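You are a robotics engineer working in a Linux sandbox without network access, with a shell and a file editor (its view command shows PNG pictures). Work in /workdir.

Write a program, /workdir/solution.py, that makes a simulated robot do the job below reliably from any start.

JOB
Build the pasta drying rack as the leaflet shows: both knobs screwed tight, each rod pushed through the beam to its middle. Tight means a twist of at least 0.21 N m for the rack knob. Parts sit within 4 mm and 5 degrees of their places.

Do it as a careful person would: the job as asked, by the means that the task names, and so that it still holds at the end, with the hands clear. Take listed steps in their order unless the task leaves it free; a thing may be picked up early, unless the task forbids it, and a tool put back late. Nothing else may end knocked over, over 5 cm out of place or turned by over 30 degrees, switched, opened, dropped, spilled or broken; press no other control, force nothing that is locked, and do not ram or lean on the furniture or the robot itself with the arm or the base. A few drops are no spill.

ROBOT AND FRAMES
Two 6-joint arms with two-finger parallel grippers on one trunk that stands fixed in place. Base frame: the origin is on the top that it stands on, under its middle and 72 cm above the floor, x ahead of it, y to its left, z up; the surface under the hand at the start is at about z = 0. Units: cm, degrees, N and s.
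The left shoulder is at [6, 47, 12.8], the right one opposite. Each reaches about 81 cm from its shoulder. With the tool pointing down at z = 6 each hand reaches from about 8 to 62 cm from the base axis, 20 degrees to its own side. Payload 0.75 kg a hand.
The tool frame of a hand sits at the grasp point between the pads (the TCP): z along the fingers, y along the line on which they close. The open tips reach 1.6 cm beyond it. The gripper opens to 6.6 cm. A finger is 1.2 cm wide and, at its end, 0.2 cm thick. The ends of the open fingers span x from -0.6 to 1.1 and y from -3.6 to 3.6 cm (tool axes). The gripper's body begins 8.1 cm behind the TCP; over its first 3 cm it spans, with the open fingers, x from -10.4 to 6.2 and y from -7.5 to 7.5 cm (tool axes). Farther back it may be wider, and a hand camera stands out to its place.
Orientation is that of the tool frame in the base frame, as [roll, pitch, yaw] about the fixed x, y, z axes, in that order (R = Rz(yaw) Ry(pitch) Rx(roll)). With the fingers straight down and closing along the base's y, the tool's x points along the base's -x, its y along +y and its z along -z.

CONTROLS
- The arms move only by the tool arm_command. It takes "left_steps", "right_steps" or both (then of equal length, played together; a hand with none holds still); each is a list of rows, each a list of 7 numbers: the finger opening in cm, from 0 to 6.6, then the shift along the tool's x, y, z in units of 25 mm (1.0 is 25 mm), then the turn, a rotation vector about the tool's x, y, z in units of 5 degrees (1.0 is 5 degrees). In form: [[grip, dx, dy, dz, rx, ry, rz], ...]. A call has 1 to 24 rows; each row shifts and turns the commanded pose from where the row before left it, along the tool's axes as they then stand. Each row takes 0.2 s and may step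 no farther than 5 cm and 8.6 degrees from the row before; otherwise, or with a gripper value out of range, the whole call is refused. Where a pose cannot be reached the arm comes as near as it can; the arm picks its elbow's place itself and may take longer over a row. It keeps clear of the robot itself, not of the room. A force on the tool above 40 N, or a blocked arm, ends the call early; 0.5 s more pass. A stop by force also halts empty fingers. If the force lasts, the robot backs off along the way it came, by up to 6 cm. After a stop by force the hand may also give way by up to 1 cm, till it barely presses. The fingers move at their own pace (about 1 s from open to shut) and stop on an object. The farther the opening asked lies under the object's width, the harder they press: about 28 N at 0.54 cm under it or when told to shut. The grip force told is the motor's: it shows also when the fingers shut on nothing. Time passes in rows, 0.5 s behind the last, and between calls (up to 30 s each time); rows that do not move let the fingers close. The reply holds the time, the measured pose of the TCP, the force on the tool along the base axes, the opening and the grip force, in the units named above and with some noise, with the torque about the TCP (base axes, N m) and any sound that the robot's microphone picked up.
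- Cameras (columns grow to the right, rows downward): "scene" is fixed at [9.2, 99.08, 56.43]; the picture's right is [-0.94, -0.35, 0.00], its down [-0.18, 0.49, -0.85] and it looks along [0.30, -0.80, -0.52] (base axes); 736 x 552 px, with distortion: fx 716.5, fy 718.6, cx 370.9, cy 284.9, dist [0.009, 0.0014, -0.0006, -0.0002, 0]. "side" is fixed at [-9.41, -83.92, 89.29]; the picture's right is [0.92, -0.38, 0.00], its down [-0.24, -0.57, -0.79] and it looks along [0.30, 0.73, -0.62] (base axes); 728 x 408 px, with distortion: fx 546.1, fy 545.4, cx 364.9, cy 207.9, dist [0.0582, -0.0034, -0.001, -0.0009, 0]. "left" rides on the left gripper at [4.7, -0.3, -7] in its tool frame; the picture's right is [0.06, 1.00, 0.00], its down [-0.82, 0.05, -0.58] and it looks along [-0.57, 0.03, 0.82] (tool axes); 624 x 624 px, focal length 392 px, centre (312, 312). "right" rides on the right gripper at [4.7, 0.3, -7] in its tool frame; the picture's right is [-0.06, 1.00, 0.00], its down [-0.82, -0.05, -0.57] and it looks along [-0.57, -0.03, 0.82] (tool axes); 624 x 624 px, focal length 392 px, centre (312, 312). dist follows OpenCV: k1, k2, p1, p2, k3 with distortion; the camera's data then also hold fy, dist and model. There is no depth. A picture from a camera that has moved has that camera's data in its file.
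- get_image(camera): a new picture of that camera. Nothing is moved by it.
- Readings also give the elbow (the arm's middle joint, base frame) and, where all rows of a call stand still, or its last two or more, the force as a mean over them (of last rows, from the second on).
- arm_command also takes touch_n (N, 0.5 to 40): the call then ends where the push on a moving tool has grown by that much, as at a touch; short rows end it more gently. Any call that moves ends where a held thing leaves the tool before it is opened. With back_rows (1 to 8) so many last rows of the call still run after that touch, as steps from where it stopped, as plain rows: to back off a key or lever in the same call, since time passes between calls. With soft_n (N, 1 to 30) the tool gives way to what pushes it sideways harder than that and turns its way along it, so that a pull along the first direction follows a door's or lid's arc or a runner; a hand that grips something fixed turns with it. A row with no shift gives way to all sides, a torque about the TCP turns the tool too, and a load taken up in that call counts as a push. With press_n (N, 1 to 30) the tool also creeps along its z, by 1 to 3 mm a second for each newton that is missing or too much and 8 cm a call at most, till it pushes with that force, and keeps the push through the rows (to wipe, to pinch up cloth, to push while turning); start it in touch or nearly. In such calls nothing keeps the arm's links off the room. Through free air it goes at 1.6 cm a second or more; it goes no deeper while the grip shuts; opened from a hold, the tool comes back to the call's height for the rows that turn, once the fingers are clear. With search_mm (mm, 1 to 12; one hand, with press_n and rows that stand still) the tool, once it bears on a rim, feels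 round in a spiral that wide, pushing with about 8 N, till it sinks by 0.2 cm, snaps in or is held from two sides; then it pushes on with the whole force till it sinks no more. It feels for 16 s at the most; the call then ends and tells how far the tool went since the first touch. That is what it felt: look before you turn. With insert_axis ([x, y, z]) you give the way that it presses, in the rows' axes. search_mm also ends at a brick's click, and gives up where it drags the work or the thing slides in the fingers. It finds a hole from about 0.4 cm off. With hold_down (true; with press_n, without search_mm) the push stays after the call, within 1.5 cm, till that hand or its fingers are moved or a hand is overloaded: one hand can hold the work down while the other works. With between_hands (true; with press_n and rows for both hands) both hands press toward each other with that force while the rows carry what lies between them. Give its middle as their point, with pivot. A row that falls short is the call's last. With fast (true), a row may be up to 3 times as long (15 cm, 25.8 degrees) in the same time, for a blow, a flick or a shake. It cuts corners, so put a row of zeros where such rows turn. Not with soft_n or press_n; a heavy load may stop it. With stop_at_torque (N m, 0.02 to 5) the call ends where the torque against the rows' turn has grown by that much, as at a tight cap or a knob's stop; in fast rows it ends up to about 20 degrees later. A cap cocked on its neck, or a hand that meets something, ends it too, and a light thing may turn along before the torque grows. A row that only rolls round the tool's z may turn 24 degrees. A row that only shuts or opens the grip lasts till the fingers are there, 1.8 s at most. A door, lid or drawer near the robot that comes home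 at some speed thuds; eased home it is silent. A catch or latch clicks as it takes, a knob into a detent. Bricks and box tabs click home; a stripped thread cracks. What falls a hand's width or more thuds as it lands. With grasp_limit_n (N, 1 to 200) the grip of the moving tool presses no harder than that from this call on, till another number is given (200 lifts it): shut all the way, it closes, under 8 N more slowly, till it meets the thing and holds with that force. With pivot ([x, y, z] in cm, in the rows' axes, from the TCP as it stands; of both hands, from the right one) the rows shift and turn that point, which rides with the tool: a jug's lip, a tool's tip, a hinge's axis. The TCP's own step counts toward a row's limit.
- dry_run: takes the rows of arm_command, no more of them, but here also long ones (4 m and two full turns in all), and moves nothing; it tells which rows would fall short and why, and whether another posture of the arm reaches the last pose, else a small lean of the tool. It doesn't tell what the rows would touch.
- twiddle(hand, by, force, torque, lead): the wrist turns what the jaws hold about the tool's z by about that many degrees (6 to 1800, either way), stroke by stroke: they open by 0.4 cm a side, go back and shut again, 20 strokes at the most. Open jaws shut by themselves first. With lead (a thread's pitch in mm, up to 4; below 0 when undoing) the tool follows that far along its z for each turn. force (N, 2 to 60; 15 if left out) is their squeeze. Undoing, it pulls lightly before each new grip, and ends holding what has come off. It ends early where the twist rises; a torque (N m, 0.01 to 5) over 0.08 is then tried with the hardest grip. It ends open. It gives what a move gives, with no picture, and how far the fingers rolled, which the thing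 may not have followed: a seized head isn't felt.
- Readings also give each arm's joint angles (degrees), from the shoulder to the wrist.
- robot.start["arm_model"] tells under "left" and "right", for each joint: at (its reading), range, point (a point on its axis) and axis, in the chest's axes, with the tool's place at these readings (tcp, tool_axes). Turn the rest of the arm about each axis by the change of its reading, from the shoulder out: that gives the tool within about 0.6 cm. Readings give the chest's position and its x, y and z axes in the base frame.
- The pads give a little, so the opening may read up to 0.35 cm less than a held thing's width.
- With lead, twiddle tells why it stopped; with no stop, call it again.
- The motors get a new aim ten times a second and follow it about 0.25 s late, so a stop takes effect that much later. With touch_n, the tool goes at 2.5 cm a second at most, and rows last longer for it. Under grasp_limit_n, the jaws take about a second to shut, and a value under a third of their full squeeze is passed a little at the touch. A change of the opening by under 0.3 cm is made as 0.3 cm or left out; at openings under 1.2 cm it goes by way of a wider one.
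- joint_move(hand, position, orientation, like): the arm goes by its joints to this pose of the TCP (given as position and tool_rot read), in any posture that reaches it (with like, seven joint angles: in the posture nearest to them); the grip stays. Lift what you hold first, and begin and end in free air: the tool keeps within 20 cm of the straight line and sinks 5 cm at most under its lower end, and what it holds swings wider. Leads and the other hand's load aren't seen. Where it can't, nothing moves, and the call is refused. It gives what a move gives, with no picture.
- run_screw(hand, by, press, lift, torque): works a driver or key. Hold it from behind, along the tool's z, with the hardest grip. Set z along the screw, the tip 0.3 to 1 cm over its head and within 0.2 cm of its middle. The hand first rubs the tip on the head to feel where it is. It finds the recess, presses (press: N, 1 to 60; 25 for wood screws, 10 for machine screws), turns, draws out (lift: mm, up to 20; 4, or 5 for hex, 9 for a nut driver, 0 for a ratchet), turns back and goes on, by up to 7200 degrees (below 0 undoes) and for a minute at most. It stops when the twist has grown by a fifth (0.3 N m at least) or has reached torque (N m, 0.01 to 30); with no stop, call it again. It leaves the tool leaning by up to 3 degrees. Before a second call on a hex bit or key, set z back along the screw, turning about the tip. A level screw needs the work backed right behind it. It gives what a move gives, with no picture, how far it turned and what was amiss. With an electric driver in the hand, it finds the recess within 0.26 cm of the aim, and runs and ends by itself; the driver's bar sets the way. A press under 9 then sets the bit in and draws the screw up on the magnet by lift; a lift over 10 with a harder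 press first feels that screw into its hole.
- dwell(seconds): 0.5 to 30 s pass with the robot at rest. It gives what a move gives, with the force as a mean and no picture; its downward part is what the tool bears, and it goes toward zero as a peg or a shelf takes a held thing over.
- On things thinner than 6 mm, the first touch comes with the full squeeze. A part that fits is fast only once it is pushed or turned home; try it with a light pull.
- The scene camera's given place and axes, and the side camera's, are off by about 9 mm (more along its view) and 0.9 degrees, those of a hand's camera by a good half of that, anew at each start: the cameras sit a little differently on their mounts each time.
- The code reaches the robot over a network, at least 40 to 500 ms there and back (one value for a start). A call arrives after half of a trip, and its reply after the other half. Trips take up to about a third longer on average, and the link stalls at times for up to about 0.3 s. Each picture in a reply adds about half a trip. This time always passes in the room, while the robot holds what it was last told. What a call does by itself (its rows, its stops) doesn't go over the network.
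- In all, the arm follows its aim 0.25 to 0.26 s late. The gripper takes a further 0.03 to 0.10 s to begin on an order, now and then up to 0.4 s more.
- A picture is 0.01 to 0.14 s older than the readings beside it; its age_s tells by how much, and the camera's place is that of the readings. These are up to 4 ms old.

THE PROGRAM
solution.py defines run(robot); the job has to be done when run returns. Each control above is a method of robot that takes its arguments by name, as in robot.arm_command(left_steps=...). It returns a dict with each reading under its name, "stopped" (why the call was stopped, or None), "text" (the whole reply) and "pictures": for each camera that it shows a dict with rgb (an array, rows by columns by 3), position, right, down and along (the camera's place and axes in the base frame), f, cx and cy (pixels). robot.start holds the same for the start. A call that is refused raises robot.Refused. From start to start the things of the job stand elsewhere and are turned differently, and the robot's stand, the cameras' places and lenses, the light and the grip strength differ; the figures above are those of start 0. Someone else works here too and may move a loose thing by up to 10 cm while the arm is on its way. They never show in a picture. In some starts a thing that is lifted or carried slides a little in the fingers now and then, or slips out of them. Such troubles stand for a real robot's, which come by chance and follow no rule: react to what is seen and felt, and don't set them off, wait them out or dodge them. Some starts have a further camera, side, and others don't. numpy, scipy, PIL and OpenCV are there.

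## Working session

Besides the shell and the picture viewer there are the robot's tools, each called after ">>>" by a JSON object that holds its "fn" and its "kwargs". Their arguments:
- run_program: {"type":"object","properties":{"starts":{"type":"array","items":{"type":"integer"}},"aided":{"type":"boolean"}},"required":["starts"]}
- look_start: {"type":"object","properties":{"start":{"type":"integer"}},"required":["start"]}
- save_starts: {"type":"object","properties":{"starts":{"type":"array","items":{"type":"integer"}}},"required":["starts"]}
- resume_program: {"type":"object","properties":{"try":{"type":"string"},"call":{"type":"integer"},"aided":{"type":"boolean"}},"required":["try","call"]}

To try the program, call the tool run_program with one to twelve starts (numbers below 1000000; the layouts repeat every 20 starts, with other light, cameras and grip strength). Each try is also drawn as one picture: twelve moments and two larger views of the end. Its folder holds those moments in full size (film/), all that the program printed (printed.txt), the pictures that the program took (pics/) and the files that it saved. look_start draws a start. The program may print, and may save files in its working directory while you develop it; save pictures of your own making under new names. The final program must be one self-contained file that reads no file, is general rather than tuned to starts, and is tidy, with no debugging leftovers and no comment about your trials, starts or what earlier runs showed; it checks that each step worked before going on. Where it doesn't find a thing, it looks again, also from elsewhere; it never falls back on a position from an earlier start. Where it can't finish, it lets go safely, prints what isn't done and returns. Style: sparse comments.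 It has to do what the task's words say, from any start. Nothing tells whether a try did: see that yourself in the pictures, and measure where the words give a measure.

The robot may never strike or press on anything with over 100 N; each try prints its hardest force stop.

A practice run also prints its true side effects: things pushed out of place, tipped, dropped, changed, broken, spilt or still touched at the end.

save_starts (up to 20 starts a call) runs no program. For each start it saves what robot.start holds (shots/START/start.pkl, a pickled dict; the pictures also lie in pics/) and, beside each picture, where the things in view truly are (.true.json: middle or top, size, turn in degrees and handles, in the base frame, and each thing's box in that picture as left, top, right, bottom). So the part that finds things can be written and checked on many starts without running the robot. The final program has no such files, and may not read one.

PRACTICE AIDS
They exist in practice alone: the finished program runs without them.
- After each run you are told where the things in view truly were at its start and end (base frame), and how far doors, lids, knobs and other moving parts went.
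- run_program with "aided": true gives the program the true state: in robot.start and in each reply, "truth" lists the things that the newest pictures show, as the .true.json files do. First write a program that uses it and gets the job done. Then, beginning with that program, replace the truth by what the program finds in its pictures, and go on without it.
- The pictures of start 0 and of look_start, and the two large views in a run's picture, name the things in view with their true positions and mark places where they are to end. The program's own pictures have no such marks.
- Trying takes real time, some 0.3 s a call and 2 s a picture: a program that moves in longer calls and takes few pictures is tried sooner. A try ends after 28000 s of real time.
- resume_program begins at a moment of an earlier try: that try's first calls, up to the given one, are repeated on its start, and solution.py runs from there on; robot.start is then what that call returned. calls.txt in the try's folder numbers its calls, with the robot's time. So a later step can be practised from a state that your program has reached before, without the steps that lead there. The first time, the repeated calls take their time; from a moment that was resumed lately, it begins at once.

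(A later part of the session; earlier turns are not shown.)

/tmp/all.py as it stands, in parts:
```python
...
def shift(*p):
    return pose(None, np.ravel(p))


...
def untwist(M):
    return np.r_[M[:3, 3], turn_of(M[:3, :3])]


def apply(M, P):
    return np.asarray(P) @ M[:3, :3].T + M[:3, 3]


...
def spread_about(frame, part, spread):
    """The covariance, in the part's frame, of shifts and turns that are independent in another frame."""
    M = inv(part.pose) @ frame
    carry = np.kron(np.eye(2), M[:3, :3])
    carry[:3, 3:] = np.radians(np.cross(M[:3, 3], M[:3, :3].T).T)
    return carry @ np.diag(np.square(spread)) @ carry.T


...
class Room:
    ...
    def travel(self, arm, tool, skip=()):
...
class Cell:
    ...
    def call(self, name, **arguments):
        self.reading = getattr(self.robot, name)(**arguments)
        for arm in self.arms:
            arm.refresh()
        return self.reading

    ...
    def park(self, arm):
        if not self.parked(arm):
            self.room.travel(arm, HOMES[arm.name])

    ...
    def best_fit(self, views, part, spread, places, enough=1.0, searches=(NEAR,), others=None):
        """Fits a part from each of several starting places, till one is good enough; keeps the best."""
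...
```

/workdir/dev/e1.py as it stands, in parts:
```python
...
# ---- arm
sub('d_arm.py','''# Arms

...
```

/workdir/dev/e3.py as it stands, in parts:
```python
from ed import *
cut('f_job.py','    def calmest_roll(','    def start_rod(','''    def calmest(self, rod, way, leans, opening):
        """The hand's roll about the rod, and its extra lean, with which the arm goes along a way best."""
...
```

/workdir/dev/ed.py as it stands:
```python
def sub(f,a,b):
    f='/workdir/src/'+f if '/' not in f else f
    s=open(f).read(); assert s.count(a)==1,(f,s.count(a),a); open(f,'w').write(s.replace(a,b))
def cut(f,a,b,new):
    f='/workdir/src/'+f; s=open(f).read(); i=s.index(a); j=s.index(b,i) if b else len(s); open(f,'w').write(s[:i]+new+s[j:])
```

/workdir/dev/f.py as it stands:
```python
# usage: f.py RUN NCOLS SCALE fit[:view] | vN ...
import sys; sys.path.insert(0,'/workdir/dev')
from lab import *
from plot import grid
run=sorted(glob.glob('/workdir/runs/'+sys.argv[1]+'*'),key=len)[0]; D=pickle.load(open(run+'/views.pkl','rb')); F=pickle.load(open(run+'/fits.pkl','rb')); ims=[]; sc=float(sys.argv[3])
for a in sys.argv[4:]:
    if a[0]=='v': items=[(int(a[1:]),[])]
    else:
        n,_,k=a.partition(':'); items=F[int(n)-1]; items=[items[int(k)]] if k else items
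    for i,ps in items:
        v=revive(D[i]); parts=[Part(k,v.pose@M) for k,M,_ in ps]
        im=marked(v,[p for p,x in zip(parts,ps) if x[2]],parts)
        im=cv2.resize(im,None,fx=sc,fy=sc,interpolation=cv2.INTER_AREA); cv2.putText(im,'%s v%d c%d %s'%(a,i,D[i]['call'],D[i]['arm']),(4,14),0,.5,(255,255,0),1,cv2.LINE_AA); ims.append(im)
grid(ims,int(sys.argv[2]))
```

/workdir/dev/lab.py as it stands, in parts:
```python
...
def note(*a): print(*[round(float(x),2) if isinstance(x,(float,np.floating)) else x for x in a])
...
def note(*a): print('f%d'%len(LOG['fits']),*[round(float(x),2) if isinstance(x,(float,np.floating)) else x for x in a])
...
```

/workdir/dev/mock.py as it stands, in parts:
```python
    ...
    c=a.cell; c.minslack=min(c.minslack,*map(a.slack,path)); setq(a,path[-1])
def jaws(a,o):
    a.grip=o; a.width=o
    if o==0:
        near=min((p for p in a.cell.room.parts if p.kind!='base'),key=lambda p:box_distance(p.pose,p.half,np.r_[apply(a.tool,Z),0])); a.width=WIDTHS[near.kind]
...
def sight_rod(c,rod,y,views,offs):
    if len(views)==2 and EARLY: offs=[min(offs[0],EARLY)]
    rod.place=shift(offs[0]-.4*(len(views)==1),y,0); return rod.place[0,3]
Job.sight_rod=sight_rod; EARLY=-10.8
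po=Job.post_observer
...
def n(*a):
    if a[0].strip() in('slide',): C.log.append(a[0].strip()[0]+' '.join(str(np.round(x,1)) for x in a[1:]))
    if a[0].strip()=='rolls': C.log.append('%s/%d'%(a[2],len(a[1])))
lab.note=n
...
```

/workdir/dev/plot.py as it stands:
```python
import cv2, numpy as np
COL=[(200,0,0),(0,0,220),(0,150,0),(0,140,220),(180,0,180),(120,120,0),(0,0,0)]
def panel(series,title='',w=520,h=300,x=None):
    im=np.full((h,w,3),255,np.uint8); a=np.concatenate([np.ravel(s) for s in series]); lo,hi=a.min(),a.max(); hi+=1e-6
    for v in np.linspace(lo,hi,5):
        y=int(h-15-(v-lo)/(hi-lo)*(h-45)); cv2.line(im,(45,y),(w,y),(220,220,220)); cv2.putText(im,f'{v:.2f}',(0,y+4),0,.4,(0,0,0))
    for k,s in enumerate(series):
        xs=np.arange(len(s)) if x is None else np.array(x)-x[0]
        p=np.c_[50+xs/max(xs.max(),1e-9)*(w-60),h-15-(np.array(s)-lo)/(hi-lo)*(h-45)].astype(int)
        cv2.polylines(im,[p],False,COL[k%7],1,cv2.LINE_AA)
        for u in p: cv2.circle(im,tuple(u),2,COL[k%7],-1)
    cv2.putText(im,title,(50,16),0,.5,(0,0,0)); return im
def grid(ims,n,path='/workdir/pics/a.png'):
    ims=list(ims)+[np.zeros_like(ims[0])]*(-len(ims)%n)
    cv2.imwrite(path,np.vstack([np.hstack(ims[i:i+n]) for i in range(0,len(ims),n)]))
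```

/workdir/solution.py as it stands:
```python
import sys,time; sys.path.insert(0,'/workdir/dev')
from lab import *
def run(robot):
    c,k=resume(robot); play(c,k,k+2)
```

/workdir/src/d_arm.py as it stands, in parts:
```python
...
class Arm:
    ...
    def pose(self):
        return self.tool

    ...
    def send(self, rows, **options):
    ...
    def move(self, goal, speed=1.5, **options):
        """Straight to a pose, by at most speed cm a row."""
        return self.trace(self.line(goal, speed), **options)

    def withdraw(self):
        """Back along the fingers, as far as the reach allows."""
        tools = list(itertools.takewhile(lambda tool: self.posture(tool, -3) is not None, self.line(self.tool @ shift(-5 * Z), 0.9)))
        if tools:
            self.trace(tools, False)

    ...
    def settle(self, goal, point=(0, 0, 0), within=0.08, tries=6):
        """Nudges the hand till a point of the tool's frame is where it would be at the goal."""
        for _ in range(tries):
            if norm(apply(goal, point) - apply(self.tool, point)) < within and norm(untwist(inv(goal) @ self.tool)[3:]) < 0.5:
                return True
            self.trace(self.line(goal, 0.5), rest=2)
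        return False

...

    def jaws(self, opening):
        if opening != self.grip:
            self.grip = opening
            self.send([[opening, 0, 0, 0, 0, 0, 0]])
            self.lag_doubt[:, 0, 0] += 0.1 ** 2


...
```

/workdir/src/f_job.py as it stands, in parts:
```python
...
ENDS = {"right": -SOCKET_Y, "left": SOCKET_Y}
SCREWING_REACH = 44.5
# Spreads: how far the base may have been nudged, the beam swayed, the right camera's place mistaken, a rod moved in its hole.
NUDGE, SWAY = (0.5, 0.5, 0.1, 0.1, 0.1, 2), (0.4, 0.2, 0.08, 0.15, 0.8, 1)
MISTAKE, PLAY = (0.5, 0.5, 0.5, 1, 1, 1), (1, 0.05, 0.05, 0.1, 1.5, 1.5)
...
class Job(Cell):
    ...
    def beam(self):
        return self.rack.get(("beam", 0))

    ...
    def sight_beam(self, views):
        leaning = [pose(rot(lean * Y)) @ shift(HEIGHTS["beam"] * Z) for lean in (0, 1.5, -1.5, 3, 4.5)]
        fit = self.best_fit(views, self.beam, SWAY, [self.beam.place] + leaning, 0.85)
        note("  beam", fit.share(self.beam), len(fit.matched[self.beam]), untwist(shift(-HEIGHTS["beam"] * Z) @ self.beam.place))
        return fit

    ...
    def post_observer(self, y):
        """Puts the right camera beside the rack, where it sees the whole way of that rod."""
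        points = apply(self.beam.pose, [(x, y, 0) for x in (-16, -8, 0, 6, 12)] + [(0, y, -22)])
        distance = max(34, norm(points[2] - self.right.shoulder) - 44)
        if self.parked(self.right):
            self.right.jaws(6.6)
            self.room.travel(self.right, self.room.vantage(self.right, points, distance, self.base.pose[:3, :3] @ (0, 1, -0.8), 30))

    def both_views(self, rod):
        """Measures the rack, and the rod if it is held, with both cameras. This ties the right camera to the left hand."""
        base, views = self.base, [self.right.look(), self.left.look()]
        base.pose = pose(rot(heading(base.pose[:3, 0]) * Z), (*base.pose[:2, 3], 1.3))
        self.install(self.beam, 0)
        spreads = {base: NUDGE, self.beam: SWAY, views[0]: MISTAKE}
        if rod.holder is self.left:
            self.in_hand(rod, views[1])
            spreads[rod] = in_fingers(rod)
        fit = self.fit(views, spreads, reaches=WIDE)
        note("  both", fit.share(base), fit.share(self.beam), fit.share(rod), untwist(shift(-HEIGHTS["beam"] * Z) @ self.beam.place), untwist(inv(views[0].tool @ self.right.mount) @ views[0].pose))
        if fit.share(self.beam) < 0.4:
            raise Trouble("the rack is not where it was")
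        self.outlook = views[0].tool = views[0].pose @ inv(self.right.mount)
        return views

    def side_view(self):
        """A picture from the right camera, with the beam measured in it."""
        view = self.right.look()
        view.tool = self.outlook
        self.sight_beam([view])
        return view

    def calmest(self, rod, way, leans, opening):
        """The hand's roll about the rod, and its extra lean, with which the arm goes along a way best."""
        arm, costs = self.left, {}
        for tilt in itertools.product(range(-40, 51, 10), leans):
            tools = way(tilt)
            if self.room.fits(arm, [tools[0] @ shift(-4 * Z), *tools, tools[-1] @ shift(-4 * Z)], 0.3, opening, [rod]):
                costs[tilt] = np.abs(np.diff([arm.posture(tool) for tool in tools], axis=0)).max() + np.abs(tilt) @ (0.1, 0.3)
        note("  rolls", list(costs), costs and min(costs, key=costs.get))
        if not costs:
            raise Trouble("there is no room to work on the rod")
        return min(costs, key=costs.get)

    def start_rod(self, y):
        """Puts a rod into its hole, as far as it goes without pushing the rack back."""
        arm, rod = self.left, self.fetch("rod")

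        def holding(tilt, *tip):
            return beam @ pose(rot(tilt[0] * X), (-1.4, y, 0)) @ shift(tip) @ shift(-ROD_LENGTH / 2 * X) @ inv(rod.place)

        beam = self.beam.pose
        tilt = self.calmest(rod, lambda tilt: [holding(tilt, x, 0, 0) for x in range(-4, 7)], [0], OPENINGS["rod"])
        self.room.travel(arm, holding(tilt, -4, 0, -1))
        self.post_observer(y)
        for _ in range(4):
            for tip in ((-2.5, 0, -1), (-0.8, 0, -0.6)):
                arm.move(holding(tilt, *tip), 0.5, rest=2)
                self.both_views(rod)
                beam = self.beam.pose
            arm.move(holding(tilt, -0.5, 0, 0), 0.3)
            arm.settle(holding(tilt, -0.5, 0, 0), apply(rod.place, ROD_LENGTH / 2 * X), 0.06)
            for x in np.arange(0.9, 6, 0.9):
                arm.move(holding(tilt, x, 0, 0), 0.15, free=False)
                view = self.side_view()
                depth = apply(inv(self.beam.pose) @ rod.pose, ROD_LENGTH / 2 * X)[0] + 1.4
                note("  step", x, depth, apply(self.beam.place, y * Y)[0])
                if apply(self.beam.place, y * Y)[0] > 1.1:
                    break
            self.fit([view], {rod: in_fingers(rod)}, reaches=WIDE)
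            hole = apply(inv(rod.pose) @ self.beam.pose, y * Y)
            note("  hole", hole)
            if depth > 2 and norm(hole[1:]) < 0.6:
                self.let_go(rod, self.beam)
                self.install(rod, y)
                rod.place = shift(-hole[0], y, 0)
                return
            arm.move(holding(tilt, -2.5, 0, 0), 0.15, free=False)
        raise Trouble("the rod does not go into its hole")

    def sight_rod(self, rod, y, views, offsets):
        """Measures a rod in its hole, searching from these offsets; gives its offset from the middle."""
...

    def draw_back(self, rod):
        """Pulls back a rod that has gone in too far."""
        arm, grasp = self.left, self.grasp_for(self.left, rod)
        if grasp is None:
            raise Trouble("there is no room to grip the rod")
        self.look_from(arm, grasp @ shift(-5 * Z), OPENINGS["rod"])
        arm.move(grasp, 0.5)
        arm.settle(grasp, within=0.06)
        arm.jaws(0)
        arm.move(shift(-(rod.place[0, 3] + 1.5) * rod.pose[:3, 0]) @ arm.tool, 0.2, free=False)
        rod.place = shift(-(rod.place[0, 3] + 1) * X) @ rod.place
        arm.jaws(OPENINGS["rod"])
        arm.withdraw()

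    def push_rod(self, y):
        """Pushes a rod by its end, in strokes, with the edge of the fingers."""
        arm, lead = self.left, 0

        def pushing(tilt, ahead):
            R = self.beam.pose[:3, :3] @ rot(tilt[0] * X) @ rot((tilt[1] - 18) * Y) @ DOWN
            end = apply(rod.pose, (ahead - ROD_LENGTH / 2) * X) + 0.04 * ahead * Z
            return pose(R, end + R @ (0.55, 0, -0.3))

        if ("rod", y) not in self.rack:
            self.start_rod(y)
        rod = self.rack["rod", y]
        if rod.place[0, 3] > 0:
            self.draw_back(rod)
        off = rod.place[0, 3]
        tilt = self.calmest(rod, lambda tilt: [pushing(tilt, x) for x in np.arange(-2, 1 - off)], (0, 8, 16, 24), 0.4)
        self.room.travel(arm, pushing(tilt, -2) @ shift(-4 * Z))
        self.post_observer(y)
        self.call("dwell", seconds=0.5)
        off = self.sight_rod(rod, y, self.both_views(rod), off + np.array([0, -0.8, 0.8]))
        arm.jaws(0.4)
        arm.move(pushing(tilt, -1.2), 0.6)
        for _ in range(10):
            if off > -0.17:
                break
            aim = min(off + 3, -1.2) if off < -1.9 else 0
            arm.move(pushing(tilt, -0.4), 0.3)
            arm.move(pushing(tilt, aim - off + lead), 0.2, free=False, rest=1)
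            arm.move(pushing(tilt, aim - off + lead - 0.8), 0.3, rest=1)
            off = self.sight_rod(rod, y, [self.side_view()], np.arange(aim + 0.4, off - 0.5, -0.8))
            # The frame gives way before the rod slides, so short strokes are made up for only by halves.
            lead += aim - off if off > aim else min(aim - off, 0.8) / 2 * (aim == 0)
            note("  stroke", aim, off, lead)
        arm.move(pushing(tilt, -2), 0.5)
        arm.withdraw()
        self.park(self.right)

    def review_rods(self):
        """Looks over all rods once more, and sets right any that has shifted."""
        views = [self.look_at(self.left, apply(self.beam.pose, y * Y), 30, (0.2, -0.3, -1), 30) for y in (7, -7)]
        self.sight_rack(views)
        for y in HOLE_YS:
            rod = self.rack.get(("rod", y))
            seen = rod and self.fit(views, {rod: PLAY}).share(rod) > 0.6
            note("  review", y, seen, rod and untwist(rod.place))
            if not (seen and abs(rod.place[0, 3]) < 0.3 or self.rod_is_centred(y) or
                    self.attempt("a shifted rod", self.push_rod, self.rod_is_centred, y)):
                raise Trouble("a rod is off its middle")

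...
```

```bash
cd /workdir; cat runs/043_start10/printed.txt | cut -c1-190 | grep -v '^ *$' | head -150
```

```text
from /workdir/runs/041_start10/c7.pkl
## rod 1
f0   anchor left True [ 0.13 -0.18  0.22 -0.28  0.47  0.42]
f1   locate rod 1.0 142 [-0.01 -0.04 -0.02 -0.    0.   -0.06] 0.06
f2   locate rod 1.0 116 [ 0.04  0.03  0.01  0.    0.   -0.1 ] 0.12
f2   grasp off [-0.04 -0.17 -0.31  0.5  -0.54  0.26] t 911.9
f2   rolls [(-20, 0), (-10, 0), (0, 0), (10, 0), (20, 0)] (0, 0)
f2   anchor right True [ 0.01 -0.05  0.52  0.74  0.69  0.05]
f3   in hand rod 0.97 90 [-0.04  0.01  0.17  0.02  0.62 -0.12]
f4   both 1.0 0.83 0.95 [ 0.08  0.12 -0.04 -0.05  0.24 -0.07] [ 0.06 -0.12 -0.02 -0.15 -0.18  0.07]
f5   in hand rod 0.97 84 [ 0.06  0.01  0.12  0.02  0.72 -0.12]
f6   both 1.0 0.88 0.93 [ 0.1   0.07 -0.05 -0.02  0.05 -0.05] [ 0.13 -0.07 -0.02 -0.09 -0.22  0.07]
f7   beam 0.87 159 [ 0.1   0.02 -0.09 -0.07 -0.22 -0.07]
f7   step 0.9 0.88 0.12
f9   beam 0.87 156 [ 0.1  -0.01 -0.07 -0.08 -0.25 -0.07]
f9   step 1.8 1.8 0.11
f11   beam 0.86 156 [ 0.1  -0.02 -0.07 -0.08 -0.2  -0.08]
f11   step 2.7 2.68 0.12
f17   beam 0.78 140 [ 0.08 -0.04 -0.06 -0.1   0.64 -0.17]
f17   step 3.6 3.49 0.12
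f21   beam 0.88 102 [ 0.12 -0.04 -0.07 -0.09 -1.06 -0.05]
f21   step 4.5 4.45 0.13
f22   beam 0.87 104 [ 0.27 -0.05 -0.1  -0.12 -0.78 -0.04]
f22   step 5.4 5.16 0.28
f23   hole [ 8.12 -0.01 -0.03]
f23   rolls [(-20, 0), (-20, 8), (-20, 16), (-20, 24), (-10, 0), (-10, 8), (-10, 16), (-10, 24), (0, 0), (0, 8), (0, 16), (0, 24), (10, 0), (10, 8), (10, 16), (10, 24), (20, 0), (20, 8), (20
f24   both 1.0 0.81 0.0 [ 0.02  0.06  0.01 -0.02  0.18 -0.04] [-0.01  0.02  0.04 -0.1  -0.1  -0.1 ]
f27   rod 0.93 192 0.05 [-7.99 -0.06 -0.32 -0.   -2.34  0.66]
f28   beam 0.91 100 [ 0.44 -0.1   0.03 -0.01 -0.12 -0.17]
f33   rod 0.99 119 0.07 [-5.68 -0.04 -0.17 -0.   -2.17  0.61]
f33   stroke -4.99 -5.68 0.0
f39   beam 0.64 74 [ 1.81 -0.51  0.    0.09  1.26 -2.67]
f44   rod 0.98 121 0.08 [-4.89 -0.04 -0.17 -0.   -3.35  0.94]
f44   stroke -2.68 -4.89 0.0
f50   beam 0.29 23 [-0.8  -0.01 -0.01 -0.01 -1.63  0.45]
f55   rod 0.31 30 0.08 [-5.19 -0.02 -0.02  0.   -0.07  0.11]
rod 1: the rod is not in its hole
f57   base 0.94 [ 3.25 -1.1   0.05  0.08  0.25 -5.26]
f63   found rod 1.0 [ 26.1  -14.39   1.69]
f63   found rod 0.99 [ 23.35 -26.11   1.69]
f63   found rod 0.99 [ 25.62 -18.41   1.68]
f63   found rod 0.98 [ 22.59 -30.05   1.69]
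f63   found rod 0.98 [ 21.13 -33.83   1.68]
f63   found rod 0.98 [ 25.03 -22.39   1.69]
f64   rack 0.98 377 [ 0.04  0.04 -0.03 -0.05  0.36 -0.04]
f65   beam 0.88 269 [-0.    0.   -0.02  0.18 -0.38  0.09]
f76   inspect rod 10.8 166 0.88 0.06 [-4.28  0.03 -0.02  0.   -1.    0.25]
f76   rolls [(-40, 8), (-40, 16), (-40, 24), (-30, 16), (-30, 24), (-20, 8), (-20, 16), (-20, 24), (-10, 0), (-10, 8), (-10, 16), (-10, 24), (0, 0), (0, 8), (0, 16), (0, 24), (10, 0), (10, 8
f77   both 1.0 0.83 0.0 [ 0.08  0.1   0.02 -0.    0.22 -0.12] [ 0.18 -0.13  0.02 -0.17 -0.24  0.05]
f80   rod 0.84 190 0.06 [-4.44 -0.02 -0.17  0.   -2.23  0.58]
f81   beam 0.87 159 [ 0.3  -0.12 -0.04 -0.06 -0.05 -0.14]
f86   rod 1.0 123 0.11 [-1.59 -0.   -0.06 -0.   -1.96  0.62]
f86   stroke -1.44 -1.59 0.0
f92   beam 0.82 145 [ 0.29 -0.14 -0.04 -0.05  0.71 -0.19]
f96   rod 1.0 125 0.1 [ 0.04  0.01 -0.02  0.   -0.36  0.97]
f96   stroke 0 0.04 -0.04
f97   rack 0.97 344 [ 0.23 -0.07 -0.01 -0.05  0.34 -0.28]
f98   beam 0.88 231 [-0.01  0.   -0.01  0.18 -0.43  0.1 ]
f109   inspect rod 10.8 203 0.99 0.05 [ 0.04  0.04 -0.03  0.    1.27  0.35]
== checkpoint c8 call 573 t 1105.2
## rod 2
f110   locate rod 1.0 142 [ 0.02 -0.04 -0.03 -0.    0.01 -0.05] 0.06
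f111   locate rod 1.0 114 [ 0.02  0.03  0.01 -0.   -0.   -0.05] 0.12
f111   grasp off [-0.09 -0.12 -0.25  0.35 -0.28  0.22] t 1131.1
f111   rolls [(0, 0), (10, 0), (20, 0), (30, 0)] (0, 0)
f112   in hand rod 0.96 88 [ 0.06 -0.    0.22  0.05  0.69 -0.33]
f113   both 1.0 0.87 0.92 [ 0.01  0.08 -0.02 -0.01  0.37 -0.15] [-0.01 -0.08  0.01 -0.09 -0.05 -0.04]
f114   in hand rod 0.96 85 [ 0.05 -0.    0.11  0.05  0.6  -0.34]
f115   both 1.0 0.91 0.9 [ 0.    0.09 -0.02 -0.01  0.23 -0.12] [ 0.04 -0.04 -0.03 -0.1  -0.09 -0.15]
f116   beam 0.91 115 [-0.02 -0.02 -0.07 -0.1   0.21 -0.15]
f116   step 0.9 0.85 0.0
f117   beam 0.89 116 [-0.01 -0.04 -0.1  -0.16  0.11 -0.14]
f117   step 1.8 1.84 0.01
f118   beam 0.89 117 [-0.02 -0.06 -0.12 -0.19  0.02 -0.12]
f118   step 2.7 2.72 0.0
f119   beam 0.88 110 [ 0.13 -0.08 -0.13 -0.21  0.1  -0.1 ]
f119   step 3.6 3.43 0.15
f123   beam 0.86 108 [ 0.09 -0.05 -0.1  -0.09 -1.04 -0.04]
f123   step 4.5 4.29 0.09
f124   beam 0.91 112 [ 0.04 -0.07 -0.14 -0.13 -1.   -0.05]
f124   step 5.4 5.3 0.05
f125   hole [ 7.99  0.02 -0.05]
f125   rolls [(-30, 16), (-30, 24), (-20, 0), (-20, 8), (-20, 16), (-20, 24), (-10, 0), (-10, 8), (-10, 16), (-10, 24), (0, 0), (0, 8), (0, 16), (0, 24), (10, 0), (10, 8), (10, 16), (10, 24)
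f126   both 1.0 0.86 0.0 [-0.03  0.08 -0.   -0.05  0.26 -0.08] [ 0.    0.03 -0.   -0.11 -0.11 -0.27]
f129   rod 0.9 201 0.05 [-7.91  0.04 -0.35 -0.   -2.61  0.05]
f135   beam 0.71 71 [ 1.5  -0.29 -0.02  0.04  1.15 -1.59]
f140   rod 0.99 124 0.07 [-7.34 -0.08 -0.33 -0.   -3.53  0.72]
f140   stroke -4.91 -7.34 0.0
f146   beam 0.76 106 [ 0.51 -0.01  0.03 -0.06  2.6  -2.86]
f151   rod 0.26 28 0.08 [-3.76 -0.03 -0.04  0.   -0.56  0.4 ]
rod 2: the rod is not in its hole
f153   base 0.92 [ 3.22 -0.81  0.04 -0.    0.13 -3.15]
f158   found rod 1.0 [ 23.43 -26.04   1.69]
f158   found rod 0.99 [ 21.19 -33.76   1.69]
f158   found rod 0.98 [ 22.64 -30.01   1.69]
f158   found rod 0.97 [ 25.12 -22.33   1.68]
f158   found rod 0.96 [ 25.7  -18.35   1.69]
f159   rack 1.0 230 [ 0.05  0.04  0.01 -0.07  0.3  -0.01]
f160   beam 0.95 261 [-0.   -0.01 -0.02  0.21 -0.14  0.06]
f171   inspect rod 7.2 180 0.99 0.07 [-6.88  0.04 -0.03  0.   -1.61  0.51]
f171   rolls [(-30, 0), (-30, 8), (-30, 16), (-20, 0), (-20, 8), (-20, 16), (-20, 24), (-10, 0), (-10, 8), (-10, 16), (-10, 24), (0, 0), (0, 8), (0, 16), (0, 24), (10, 0), (10, 8), (10, 16),
f172   both 1.0 0.81 0.0 [ 0.03  0.09  0.02 -0.08  0.28 -0.14] [ 0.16 -0.1   0.01 -0.12 -0.22 -0.04]
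f175   rod 0.95 208 0.05 [-6.78 -0.04 -0.31  0.   -2.57  0.65]
f176   beam 0.9 120 [ 0.12 -0.05 -0.07 -0.18  0.21  0.15]
f181   rod 0.99 125 0.07 [-4.32 -0.02 -0.18 -0.   -2.68  0.35]
f181   stroke -3.78 -4.32 0.0
f187   beam 0.81 90 [ 1.69 -0.38 -0.12 -0.08  1.1  -2.03]
f192   rod 0.98 122 0.09 [-3.56 -0.04 -0.12 -0.   -3.16  0.9 ]
f192   stroke -1.32 -3.56 0.0
f198   beam 0.32 20 [ 0.31  0.01  0.   -0.02  1.46 -1.21]
f203   rod 0.27 25 0.16 [-1.57  0.01  0.01  0.    0.96 -0.69]
rod 2: the rod is not in its hole
f205   base 0.97 [ 2.68 -0.59  0.01  0.06  0.07 -3.48]
f210   found rod 0.99 [ 25.73 -18.36   1.69]
f210   found rod 0.99 [ 21.21 -33.78   1.69]
f210   found rod 0.98 [ 25.12 -22.33   1.69]
f210   found rod 0.97 [ 23.45 -26.05   1.69]
f210   found rod 0.97 [ 22.68 -30.02   1.68]
f211   rack 1.0 284 [ 0.02  0.    0.04 -0.05  0.24 -0.13]
f212   beam 0.87 180 [-0.   -0.02  0.01  0.15 -0.24  0.1 ]
f223   inspect rod 7.2 196 0.9 0.09 [-3.06  0.05 -0.03 -0.   -1.51  0.32]
f223   rolls [(-20, 0), (-20, 8), (-20, 16), (-20, 24), (-10, 0), (-10, 8), (-10, 16), (-10, 24), (0, 0), (0, 8), (0, 16), (0, 24), (10, 0), (10, 8), (10, 16), (10, 24), (20, 0), (20, 8), (2
f224   both 1.0 0.88 0.0 [ 0.1   0.11  0.02 -0.1   0.52 -0.13] [ 0.21 -0.16  0.   -0.2  -0.22  0.11]
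f227   rod 0.97 214 0.05 [-2.85 -0.   -0.12  0.   -2.38  0.65]
f228   beam 0.9 113 [ 0.09 -0.01 -0.08 -0.22  0.44 -0.2 ]
f232   rod 0.98 123 0.11 [-1.3   0.   -0.05 -0.   -1.14  0.04]
f232   stroke -1.2 -1.3 0.0
f233   beam 0.91 116 [ 0.09 -0.05 -0.13 -0.3   0.39 -0.21]
f236   rod 0.99 122 0.11 [-0.07  0.01 -0.03  0.   -0.05  0.6 ]
f236   stroke 0 -0.07 0.04
f237   rack 0.96 238 [-0.05  0.06 -0.02 -0.11  0.31 -0.13]
f238   beam 0.95 285 [-0.   -0.02 -0.02  0.25 -0.19  0.08]
f249   inspect rod 7.2 218 0.94 0.04 [-0.04  0.02 -0.06  0.    0.76  0.09]
== checkpoint c9 call 741 t 1407.3
ALL DONE
real 489 cpu 25 t 1407.3 
```

```bash
cd /workdir/dev; cat > e4.py <<'EOF'
from ed import *
cut('f_job.py','    def draw_back(','    def review_rods(','''    def push_rod(self, y):
        """Slides a rod to its middle. It is held lightly by its end, so that it lines up with the hole."""
        if ("rod", y) not in self.rack:
            self.start_rod(y)
        arm, rod = self.left, self.rack["rod", y]
        hole, off = self.hole(y), rod.place[0, 3]

        def holding(tilt, off):
            return hole @ pose(rot(tilt[0] * X) @ rot((tilt[1] - 12) * Y) @ DOWN, (off - ROD_END) * X) @ shift(-0.7 * Z)

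        tilt = self.calmest(rod, lambda tilt: [holding(tilt, x) for x in np.linspace(off, 0, 9)], (0, 8, 16, 24), OPENINGS["rod"])
        arm.jaws(OPENINGS["rod"])
        self.room.travel(arm, holding(tilt, off) @ shift(-4 * Z))
        self.post_observer(y)
        self.call("dwell", seconds=0.5)
        aim = off = self.sight_rod(rod, y, self.both_views(rod), off + np.array([0, -0.8, 0.8]))
        hole = self.hole(y)
        grasp = shift(apply(rod.pose, -ROD_END * X) - apply(hole, (off - ROD_END) * X)) @ holding(tilt, off)
        arm.move(grasp, 0.6)
        arm.settle(grasp, within=0.1, tries=2)
        arm.jaws(0, LIGHT_GRIP)
        note("  light", arm.width, self.reading["left_grasp_force"])
        arm.move(holding(tilt, aim), 0.2, free=False)
        for _ in range(14):
            step = np.clip(-off, -1.2, 1.2)
            if abs(step) < 0.12 or self.rack_gives_way(y):
                break
            aim += step
            arm.move(holding(tilt, aim), 0.2, free=False, rest=1)
            off = self.sight_rod(rod, y, [self.side_view()], off + step * np.array([1, 0.5, 0]))
            note("  slide", aim, off, untwist(inv(holding(tilt, aim)) @ arm.tool)[:3])
        arm.jaws(OPENINGS["rod"])
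        arm.withdraw()
        self.park(self.right)

''')
sub('f_job.py','''    def calmest(''','''    def hole(self, y):
        return pose(self.base.pose[:3, :3], apply(self.beam.pose, y * Y))

    def rack_gives_way(self, y):
        return abs(apply(self.beam.place, y * Y)[0]) > 1.0

    def calmest(''')
sub('f_job.py','''                if apply(self.beam.place, y * Y)[0] > 1.1:''','''                if self.rack_gives_way(y):''')
sub('f_job.py','''            return beam @ pose(rot(tilt[0] * X), (-1.4, y, 0)) @ shift(tip)''','''            return hole @ pose(rot(tilt[0] * X), -1.4 * X) @ shift(tip)''')
sub('f_job.py','''        beam = self.beam.pose
        tilt =''','''        hole = self.hole(y)
        tilt =''')
sub('f_job.py','''                beam = self.beam.pose
''','''                hole = self.hole(y)
''')
sub('f_job.py','''            hole = apply(inv(rod.pose) @ self.beam.pose, y * Y)
            note("  hole", hole)
            if depth > 2 and norm(hole[1:]) < 0.6:''','''            off = -apply(inv(rod.pose) @ self.beam.pose, y * Y)
            note("  hole", off)
            if depth > 2.5 and norm(off[1:]) < 0.6:''')
sub('f_job.py','rod.place = shift(-hole[0], y, 0)','rod.place = shift(off[0], y, 0)')
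sub('f_job.py','for x in np.arange(0.9, 6, 0.9):','for x in (0.9, 1.8, 3.0, 4.2, 5.4):')
sub('f_job.py','''SCREWING_REACH = 44.5
''','''SCREWING_REACH = 44.5
ROD_END, LIGHT_GRIP = 10.5, 3
''')
sub('f_job.py','SWAY = (0.5, 0.5, 0.1, 0.1, 0.1, 2), (0.4, 0.2, 0.08, 0.15, 0.8, 1)','SWAY = (0.5, 0.5, 0.1, 0.1, 0.1, 2), (0.15, 0.1, 0.08, 0.1, 1, 1)')
sub('f_job.py','fit = self.best_fit(views, self.beam, SWAY, [self.beam.place] + leaning, 0.85)','''sway = spread_about(self.base.pose, self.beam, SWAY)
        fit = self.best_fit(views, self.beam, sway, [self.beam.place] + leaning, 0.8)''')
sub('f_job.py','spreads = {base: NUDGE, self.beam: SWAY, views[0]: MISTAKE}','spreads = {base: NUDGE, self.beam: spread_about(base.pose, self.beam, np.add(SWAY, NUDGE)), views[0]: MISTAKE}')
sub('f_job.py','note("  rolls", list(costs), ','note("  rolls", len(costs), ')
sub('d_arm.py','''    def jaws(self, opening):
        if opening != self.grip:
            self.grip = opening
            self.send([[opening, 0, 0, 0, 0, 0, 0]])''','''    def jaws(self, opening, squeeze=200):
        if opening != self.grip:
            self.grip = opening
            self.send([[opening, 0, 0, 0, 0, 0, 0]], grasp_limit_n=squeeze)''')
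sub('/workdir/dev/mock.py','def jaws(a,o):','def jaws(a,o,*x):')
sub('/workdir/dev/mock.py','offs[0]-.4*(len(views)==1)','offs[0]')
sub('/workdir/dev/mock.py',"len(a[1])))","a[1]))")
sub('/workdir/dev/mock.py',"in('slide',):","in('slide',) and np.ndim(a[1]):")
sub('/workdir/dev/mock.py',"EARLY=-10.8","EARLY=0")
EOF
python3 e4.py; (timeout 200 python3 mock.py 1 10 > /tmp/m1 2>&1 &  timeout 200 python3 mock.py 18 19 > /tmp/m2 2>&1; wait); cat /tmp/m1 /tmp/m2 | sed 's/(0, 0)/0/g; s/, 0)/)/g'; sed -i 's/k+2)/k+3)/' ../solution.py
```

```text
1 9s slack 2 [52.  5.] (-10)/4 0/32 0/4 0/19 0/4 0/18 0/4 0/18 0/4 0/18 0/5 0/17 0/5 0/16
10 12s slack 4 [40.  3.] s[ 0.  10.5  0. ] 2.1 -90 0/5 0/21 0/4 0/16 0/4 0/15 H 0/3 0/14 H 0/3 0/14 H 0/2 0/13 H 0/2 0/11
18 8s slack 0 [48.  3.] (10)/3 (-20)/30 0/4 0/17 0/4 0/17 0/4 0/17 0/4 0/16 0/5 0/14 0/4 0/13
19 10s slack 4 [40.  3.] s[ 0.  13.5  0. ] 4.7 -90 0/5 0/21 0/4 0/16 H 0/3 0/15 H 0/3 0/14 H 0/3 0/14 H 0/2 0/13 H 0/2 0/11
```

>>> {"fn": "resume_program", "kwargs": {"try": "041_start10", "call": 450, "aided": true}}

```text
start 10: the program ran to its end; ended at 1330 s after 283 calls; force stops 0; side effects: none; picture: runs/044_start10/film.png
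truly, at the start (base frame, cm): drying rack base middle [30.2, 13.4, 1.3], turned -87.0 degrees; drilled beam middle [42.5, 15.0, 1.4], turned -99.0 degrees; rack post middle [27.0, 41.3, 1.1], turned -82.0 degrees; rack post middle [34.3, 34.4, 1.1], turned -90.0 degrees; drying rod middle [27.6, -10.4, 1.7], turned -104.0 degrees; drying rod middle [25.9, -14.1, 1.7], turned -104.0 degrees; drying rod middle [25.4, -18.1, 1.7], turned -104.0 degrees; drying rod middle [24.8, -22.1, 1.7], turned -104.0 degrees; drying rod middle [23.1, -25.8, 1.7], turned -104.0 degrees; drying rod middle [22.3, -29.7, 1.7], turned -104.0 degrees; drying rod middle [20.9, -33.5, 1.7], turned -104.0 degrees; rack knob middle [18.7, 18.0, 1.2], turned 74.0 degrees; rack knob middle [16.9, 26.0, 1.2], turned -145.0 degrees; rod rest middle [24.3, -22.1, 1.0], turned -104.0 degrees; drying rack leaflet middle [64.9, 10.2, 11.8], turned -91.0 degrees; press barrel middle [32.0, -44.5, 4.8], turned -90.0 degrees
truly, at the end (base frame, cm): drying rack base middle [29.6, 24.4, 1.3], turned -88.0 degrees; drilled beam middle [29.6, 24.4, 23.9], turned -88.0 degrees; rack post middle [30.2, 10.4, 13.5], turned -178.0 degrees; rack post middle [29.0, 38.3, 13.5], turned -179.0 degrees; drying rod middle [29.2, 35.2, 23.8], turned -87.0 degrees; drying rod middle [29.4, 31.6, 23.8], turned -87.0 degrees; drying rod middle [29.6, 28.0, 23.8], turned -87.0 degrees; drying rod middle [24.9, -22.1, 1.7], turned -104.0 degrees; drying rod middle [23.2, -25.8, 1.7], turned -104.0 degrees; drying rod middle [22.4, -29.7, 1.7], turned -104.0 degrees; drying rod middle [20.9, -33.5, 1.7], turned -104.0 degrees; rack knob middle [29.0, 38.3, 26.5], turned -110.0 degrees; rack knob middle [30.2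, 10.4, 26.5], turned -8.0 degrees; rod rest middle [24.4, -21.9, 1.0], turned -104.0 degrees; press barrel middle [32.0, -44.5, 4.8], turned -90.0 degrees; bronze pasta die middle [23.5, -44.0, 0.8], turned 0.0 degrees
```

```bash
cd /workdir; cat runs/044_start10/printed.txt | cut -c1-150 | grep -v '^ *$' | grep -v -E "found|locate|anchor|grasp off" | head -150
```

```text
from /workdir/runs/041_start10/c7.pkl
## rod 1
f2   rolls 5 (0, 0)
f3   in hand rod 0.97 87 [ 0.01 -0.    0.17  0.04  0.54 -0.25]
f4   both 1.0 0.83 0.92 [ 0.12  0.11 -0.05 -0.06  0.23 -0.07] [ 0.15 -0.11  0.01 -0.18 -0.24  0.1 ]
f5   in hand rod 0.97 83 [ 0.05 -0.    0.11  0.04  0.61 -0.25]
f6   both 1.0 0.89 0.94 [ 0.21  0.09 -0.06 -0.03  0.24 -0.06] [ 0.33 -0.1  -0.01 -0.17 -0.41  0.27]
f7   beam 0.85 141 [ 0.31  0.03 -0.13 -0.06  0.49 -0.06]
f7   step 0.9 0.73 0.32
f8   beam 0.89 155 [ 0.19  0.01 -0.18 -0.08  0.28 -0.04]
f8   step 1.8 1.78 0.2
f9   beam 0.88 150 [ 0.19 -0.01 -0.2  -0.09  0.25 -0.03]
f9   step 3.0 2.95 0.19
f10   beam 0.89 153 [ 0.19 -0.03 -0.22 -0.11  0.24 -0.03]
f10   step 4.2 4.14 0.2
f11   beam 0.88 153 [ 0.19 -0.04 -0.22 -0.12  0.22 -0.03]
f11   step 5.4 5.3 0.2
f12   hole [-7.96  0.02  0.03]
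f12   rolls 26 (0, 0)
f13   both 1.0 0.83 0.0 [ 0.03  0.08 -0.   -0.01 -0.09 -0.04] [-0.02 -0.04 -0.03 -0.13 -0.1  -0.04]
f16   rod 0.92 193 0.07 [-7.95 -0.05 -0.3   0.   -2.23  0.51]
f16   light 0.87 27.2
f17   beam 0.87 146 [ 0.05  0.07  0.01 -0.   -0.07 -0.05]
f20   rod 0.87 108 0.07 [-6.82  0.02  0.02  0.    0.15 -0.12]
f20   slide -6.75 -6.82 [ 0.01  0.07 -0.04]
f21   beam 0.85 150 [ 0.06  0.06  0.03 -0.01 -0.07 -0.06]
f24   rod 0.87 108 0.07 [-5.62  0.03  0.04  0.    0.32 -0.28]
f24   slide -5.55 -5.62 [-0.02  0.1  -0.13]
f25   beam 0.83 147 [ 0.06  0.05  0.04 -0.01 -0.06 -0.06]
f28   rod 0.87 107 0.08 [-4.46  0.03  0.03 -0.    0.34 -0.35]
f28   slide -4.35 -4.46 [ 0.03  0.1  -0.11]
f29   beam 0.85 147 [ 0.06  0.04  0.05 -0.01 -0.09 -0.06]
f32   rod 0.86 107 0.09 [-3.35  0.02  0.01 -0.    0.19 -0.25]
f32   slide -3.15 -3.35 [ 0.15  0.11 -0.04]
f33   beam 0.88 145 [ 0.07  0.03  0.06 -0.01 -0.1  -0.07]
f36   rod 0.86 107 0.1 [-2.09  0.02  0.02  0.    0.46 -0.46]
f36   slide -1.95 -2.09 [ 0.05  0.16 -0.07]
f37   beam 0.85 146 [ 0.07  0.03  0.08 -0.02 -0.14 -0.07]
f40   rod 0.86 107 0.11 [-0.85  0.01  0.01  0.    0.57 -0.37]
f40   slide -0.75 -0.85 [ 0.03  0.18 -0.06]
f46   beam 0.79 144 [ 0.08  0.02  0.09 -0.02 -0.12 -0.07]
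f49   rod 0.86 107 0.12 [-0.03  0.01  0.    0.    0.52 -0.23]
f49   slide 0.1 -0.03 [ 0.11  0.14 -0.03]
f50   rack 0.98 346 [ 0.09  0.12  0.01 -0.04  0.35 -0.18]
f51   beam 0.89 235 [-0.02 -0.02  0.    0.08 -0.24  0.06]
f62   inspect rod 10.8 210 0.98 0.05 [ 0.08  0.03 -0.03  0.    1.07 -0.14]
== checkpoint c8 call 527 t 1001.3
## rod 2
f64   rolls 4 (0, 0)
f65   in hand rod 0.95 87 [-0.04  0.    0.28  0.03  0.47 -0.19]
f66   both 1.0 0.86 0.91 [ 0.03  0.08 -0.02  0.01 -0.09 -0.11] [-0.04 -0.08 -0.01 -0.06 -0.03  0.03]
f67   in hand rod 0.97 88 [ 0.03  0.    0.14  0.03  0.75 -0.2 ]
f68   both 1.0 0.87 0.88 [ 0.01  0.11 -0.04  0.02 -0.26 -0.06] [ 0.   -0.06 -0.04 -0.01 -0.08 -0.14]
f69   beam 0.88 105 [-0.02  0.04 -0.1  -0.   -0.37 -0.05]
f69   step 0.9 0.83 -0.01
f70   beam 0.86 114 [-0.03  0.03 -0.14 -0.03 -0.43 -0.06]
f70   step 1.8 1.78 -0.02
f71   beam 0.86 106 [ 0.15  0.01 -0.16 -0.05 -0.06 -0.04]
f71   step 3.0 2.76 0.16
f72   beam 0.88 113 [ 0.07 -0.   -0.18 -0.06 -0.27 -0.03]
f72   step 4.2 3.98 0.08
f73   beam 0.85 106 [ 0.15 -0.02 -0.17 -0.07 -0.11 -0.04]
f73   step 5.4 5.15 0.16
f74   hole [-8.12 -0.    0.09]
f74   rolls 14 (0, 0)
f75   both 1.0 0.79 0.0 [ 0.02  0.08  0.02 -0.09 -0.33 -0.06] [ 0.04  0.   -0.04 -0.04 -0.15 -0.1 ]
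f78   rod 0.88 196 0.05 [-7.68  0.13 -0.28  0.   -2.09 -0.59]
f78   light 0.67 15.1
f79   beam 0.86 102 [ 0.03  0.06  0.04 -0.07 -0.39 -0.06]
f82   rod 0.86 106 0.07 [-7.04  0.06  0.11  0.    0.92 -0.45]
f82   slide -6.48 -7.04 [ 0.1  -0.01 -0.01]
f83   beam 0.84 103 [ 0.05  0.05  0.06 -0.07 -0.44 -0.06]
f86   rod 0.86 104 0.07 [-5.92  0.05  0.08  0.    0.76 -0.43]
f86   slide -5.28 -5.92 [ 0.17 -0.05  0.04]
f87   beam 0.82 103 [ 0.04  0.05  0.07 -0.06 -0.51 -0.05]
f90   rod 0.83 104 0.07 [-4.62  0.07  0.1   0.    0.96 -0.64]
f90   slide -4.08 -4.62 [0.03 0.02 0.03]
f91   beam 0.82 104 [ 0.05  0.04  0.07 -0.06 -0.55 -0.05]
f94   rod 0.83 102 0.08 [-3.43  0.06  0.08  0.    1.19 -0.84]
f94   slide -2.88 -3.43 [0.02 0.   0.01]
f95   beam 0.84 103 [ 0.23  0.04  0.08 -0.05 -0.16 -0.06]
f98   rod 0.83 104 0.1 [-2.4   0.04  0.05  0.    1.08 -0.76]
f98   slide -1.68 -2.4 [0.01 0.02 0.  ]
f99   beam 0.83 103 [ 0.25  0.04  0.09 -0.04 -0.12 -0.07]
f102   rod 0.84 102 0.11 [-1.24  0.03  0.03  0.    1.04 -0.79]
f102   slide -0.48 -1.24 [0.05 0.03 0.09]
f103   beam 0.87 145 [ 0.38  0.04  0.1  -0.03  0.1  -0.02]
f106   rod 0.84 103 0.12 [-0.2   0.01  0.01  0.    1.19 -0.72]
f106   slide 0.72 -0.2 [0.03 0.02 0.04]
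f107   beam 0.84 103 [ 0.38  0.03  0.11 -0.03  0.06 -0.05]
f110   rod 0.83 102 0.12 [-0.09  0.01  0.01  0.    1.23 -0.73]
f110   slide 0.92 -0.09 [0.09 0.03 0.04]
f111   rack 0.94 274 [ 0.01  0.08  0.09 -0.04  0.27 -0.29]
f112   beam 0.88 196 [-0.01 -0.02  0.02  0.07 -0.23  0.09]
f123   inspect rod 7.2 212 0.89 0.05 [ 0.25  0.05 -0.04  0.    1.16  0.25]
== checkpoint c9 call 604 t 1120.9
## rod 3
f125   rolls 4 (0, 0)
f126   in hand rod 0.99 93 [ 0.01 -0.    0.25  0.04  0.92 -0.29]
f127   both 1.0 0.9 0.93 [ 0.08  0.1  -0.01 -0.05  0.76 -0.19] [ 0.12 -0.07 -0.   -0.06 -0.21  0.06]
f128   in hand rod 0.93 86 [ 0.09 -0.    0.1   0.04  0.67 -0.28]
f129   both 1.0 0.87 0.91 [ 0.08  0.08 -0.   -0.06  0.69 -0.22] [ 0.1  -0.05 -0.01 -0.04 -0.18  0.14]
f130   beam 0.86 143 [ 0.04  0.02 -0.07 -0.08  0.69 -0.2 ]
f130   step 0.9 0.97 0.06
f131   beam 0.85 140 [ 0.04 -0.01 -0.1  -0.12  0.73 -0.19]
f131   step 1.8 1.9 0.05
f132   beam 0.84 137 [ 0.03 -0.03 -0.12 -0.15  0.77 -0.19]
f132   step 3.0 2.97 0.04
f133   beam 0.85 138 [ 0.03 -0.04 -0.12 -0.17  0.79 -0.19]
f133   step 4.2 4.2 0.04
f134   beam 0.84 140 [ 0.02 -0.06 -0.12 -0.19  0.78 -0.18]
f134   step 5.4 5.41 0.03
f135   hole [-7.89  0.1   0.02]
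f135   rolls 13 (0, 0)
f136   both 1.0 0.85 0.0 [-0.01  0.07  0.05 -0.08  0.44 -0.15] [-0.02 -0.07 -0.02 -0.1  -0.05 -0.01]
f139   rod 0.87 195 0.05 [-7.49 -0.05 -0.37  0.   -2.85  0.59]
f139   light 0.87 3.9
f140   beam 0.86 138 [ 0.    0.05  0.07 -0.09  0.5  -0.16]
f143   rod 0.85 106 0.07 [-6.62 -0.03 -0.    0.   -0.02  0.26]
f143   slide -6.29 -6.62 [-0.09 -0.02  0.04]
f144   beam 0.85 138 [ 0.    0.04  0.08 -0.1   0.5  -0.16]
f147   rod 0.84 104 0.07 [-5.4   0.02  0.04 -0.    0.38 -0.13]
f147   slide -5.09 -5.4 [-0.11  0.05 -0.02]
f148   beam 0.86 143 [ 0.07  0.03  0.09 -0.1   0.61 -0.18]
f151   rod 0.84 106 0.08 [-4.35  0.02  0.03 -0.    0.35 -0.23]
f151   slide -3.89 -4.35 [-0.04  0.07 -0.01]
f152   beam 0.85 139 [ 0.01  0.02  0.11 -0.1   0.48 -0.16]
f155   rod 0.84 105 0.09 [-3.05  0.02  0.03 -0.    0.42 -0.29]
f155   slide -2.69 -3.05 [-0.08  0.04  0.05]
f156   beam 0.86 138 [ 0.09  0.01  0.12 -0.11  0.58 -0.18]
f159   rod 0.84 105 0.1 [-2.    0.01  0.01  0.    0.28 -0.28]
f159   slide -1.49 -2.0 [-0.01 -0.    0.03]
f160   beam 0.86 141 [ 0.01  0.01  0.13 -0.11  0.41 -0.16]
f163   rod 0.85 107 0.12 [-0.77  0.02  0.03 -0.    0.56 -0.5 ]
f163   slide -0.29 -0.77 [0.01 0.09 0.05]
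f164   beam 0.84 137 [ 0.03  0.    0.14 -0.11  0.44 -0.18]
f167   rod 0.83 99 0.13 [ 0.05  0.01  0.01  0.    1.01 -0.8 ]
f167   slide 0.47 0.05 [-0.1   0.07 -0.  ]
f168   rack 0.99 258 [ 0.02  0.02  0.06  0.04  0.34 -0.12]
f169   beam 0.86 173 [ 0.   -0.   -0.02  0.06 -0.02  0.18]
f180   inspect rod 3.6 227 0.95 0.04 [ 0.26  0.07 -0.04 -0.    0.12 -0.2 ]
rod 3: not right yet
f181   base 0.87 [-0.03  0.03 -0.08 -0.04  0.04  0.04]
f186   rack 1.0 234 [ 0.06 -0.03  0.05  0.04  0.35 -0.01]
f187   beam 0.9 198 [-0.   -0.   -0.04  0.06  0.15  0.13]
f198   inspect rod 3.6 217 0.93 0.04 [ 0.26  0.07 -0.02 -0.   -0.24 -0.12]
f198   rolls 14 (0, 0)
f199   both 1.0 0.91 0.0 [-0.02 -0.01  0.11 -0.02  0.09 -0.17] [ 0.02 -0.06 -0.05 -0.03  0.    0.04]
f202   rod 0.94 210 0.06 [ 0.16  0.07 -0.04  0.   -0.22  0.1 ]
f202   light 0.87 26.5
```

```bash
cd /workdir; tail -22 runs/044_start10/printed.txt | cut -c1-150 | grep -v '^ *$'; awk '{n=NF; for(i=1;i<=NF;i++) if($i=="w") print $1,$2,$3,$4,$5,$(i+1),$(i+2)}' runs/044_start10/trace.txt | sed -n '24,42p;80,95p' | tr '\n' '|'; cd dev; python3 f.py 044_start10 3 0.7 123 107 78 4:1
```

```text
f202   light 0.87 26.5
f203   beam 0.87 109 [-0.08 -0.05 -0.   -0.07  0.   -0.13]
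f206   rod 0.84 105 0.13 [-0.3  -0.02 -0.03 -0.   -0.07  0.01]
f206   slide 0.0 -0.3 [ 0.12 -0.09 -0.09]
f207   beam 0.87 110 [-0.07 -0.06 -0.06 -0.11  0.06 -0.12]
f210   rod 0.85 106 0.13 [ 0.18 -0.   -0.01  0.   -0.24 -0.07]
f210   slide 0.3 0.18 [-0.03  0.01  0.01]
f211   beam 0.89 115 [-0.09 -0.07 -0.1  -0.14  0.02 -0.12]
f214   rod 0.86 108 0.13 [-0.14 -0.   -0.01  0.   -0.21  0.05]
f214   slide 0.11 -0.14 [ 0.16 -0.02 -0.02]
f215   beam 0.88 111 [-0.08 -0.09 -0.11 -0.16  0.03 -0.09]
f218   rod 0.85 107 0.13 [-0.    0.    0.   -0.    0.17 -0.27]
f218   slide 0.25 -0.0 [ 0.04 -0.09 -0.17]
f219   rack 0.98 196 [ 0.01 -0.01  0.05  0.    0.35 -0.04]
f220   beam 0.83 196 [ 0.02 -0.   -0.1   0.06  0.15  0.06]
f231   inspect rod 3.6 231 0.98 0.04 [ 0.21  0.05 -0.06  0.    0.34  0.44]
== checkpoint c10 call 733 t 1330.1
ALL DONE
real 460 cpu 18 t 1330.1 
480 arm l 3 935.8 0.84 33.4|481 arm l 3 937.0 0.84 33.0|482 arm l 3 938.2 0.84 32.7|483 arm l 10 940.8 0.84 32.6|485 arm l 7 942.9 0.84 33.1|487 arm l 9 945.5 0.84 32.6|489 arm l 9 948.1 0.84 33.1|491 arm l 9 950.6 0.84 33.2|493 arm l 1 952.0 2.74 0.1|494 arm l 6 953.8 2.74 0.0|495 arm l 6 955.7 2.74 0.0|496 dwe l 0 956.8 2.74 0.0|499 arm l 8 959.7 2.74 0.0|500 arm l 1 961.6 0.87 27.2|501 arm l 4 963.0 0.92 6.0|502 arm l 7 965.0 0.92 5.0|504 arm l 8 967.4 0.92 5.6|506 arm l 8 969.9 0.92 5.6|508 arm l 8 972.3 0.92 5.5|558 arm l 10 1057.5 0.84 33.1|560 arm l 7 1059.7 0.84 32.6|562 arm l 9 1062.3 0.84 33.7|564 arm l 9 1064.8 0.84 33.7|566 arm l 10 1067.6 0.84 32.9|568 arm l 1 1068.8 2.83 0.1|569 arm l 6 1070.6 2.83 0.1|570 arm l 6 1072.5 2.83 0.0|571 dwe l 0 1073.5 2.83 0.0|574 arm l 8 1076.3 2.83 0.2|575 arm l 1 1078.5 0.67 15.1|576 arm l 5 1080.0 0.67 15.4|577 arm l 8 1082.2 0.67 15.7|579 arm l 8 1084.6 0.67 15.5|581 arm l 8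 1087.0 0.67 15.5|583 arm l 8 1089.5 0.67 15.2|
```

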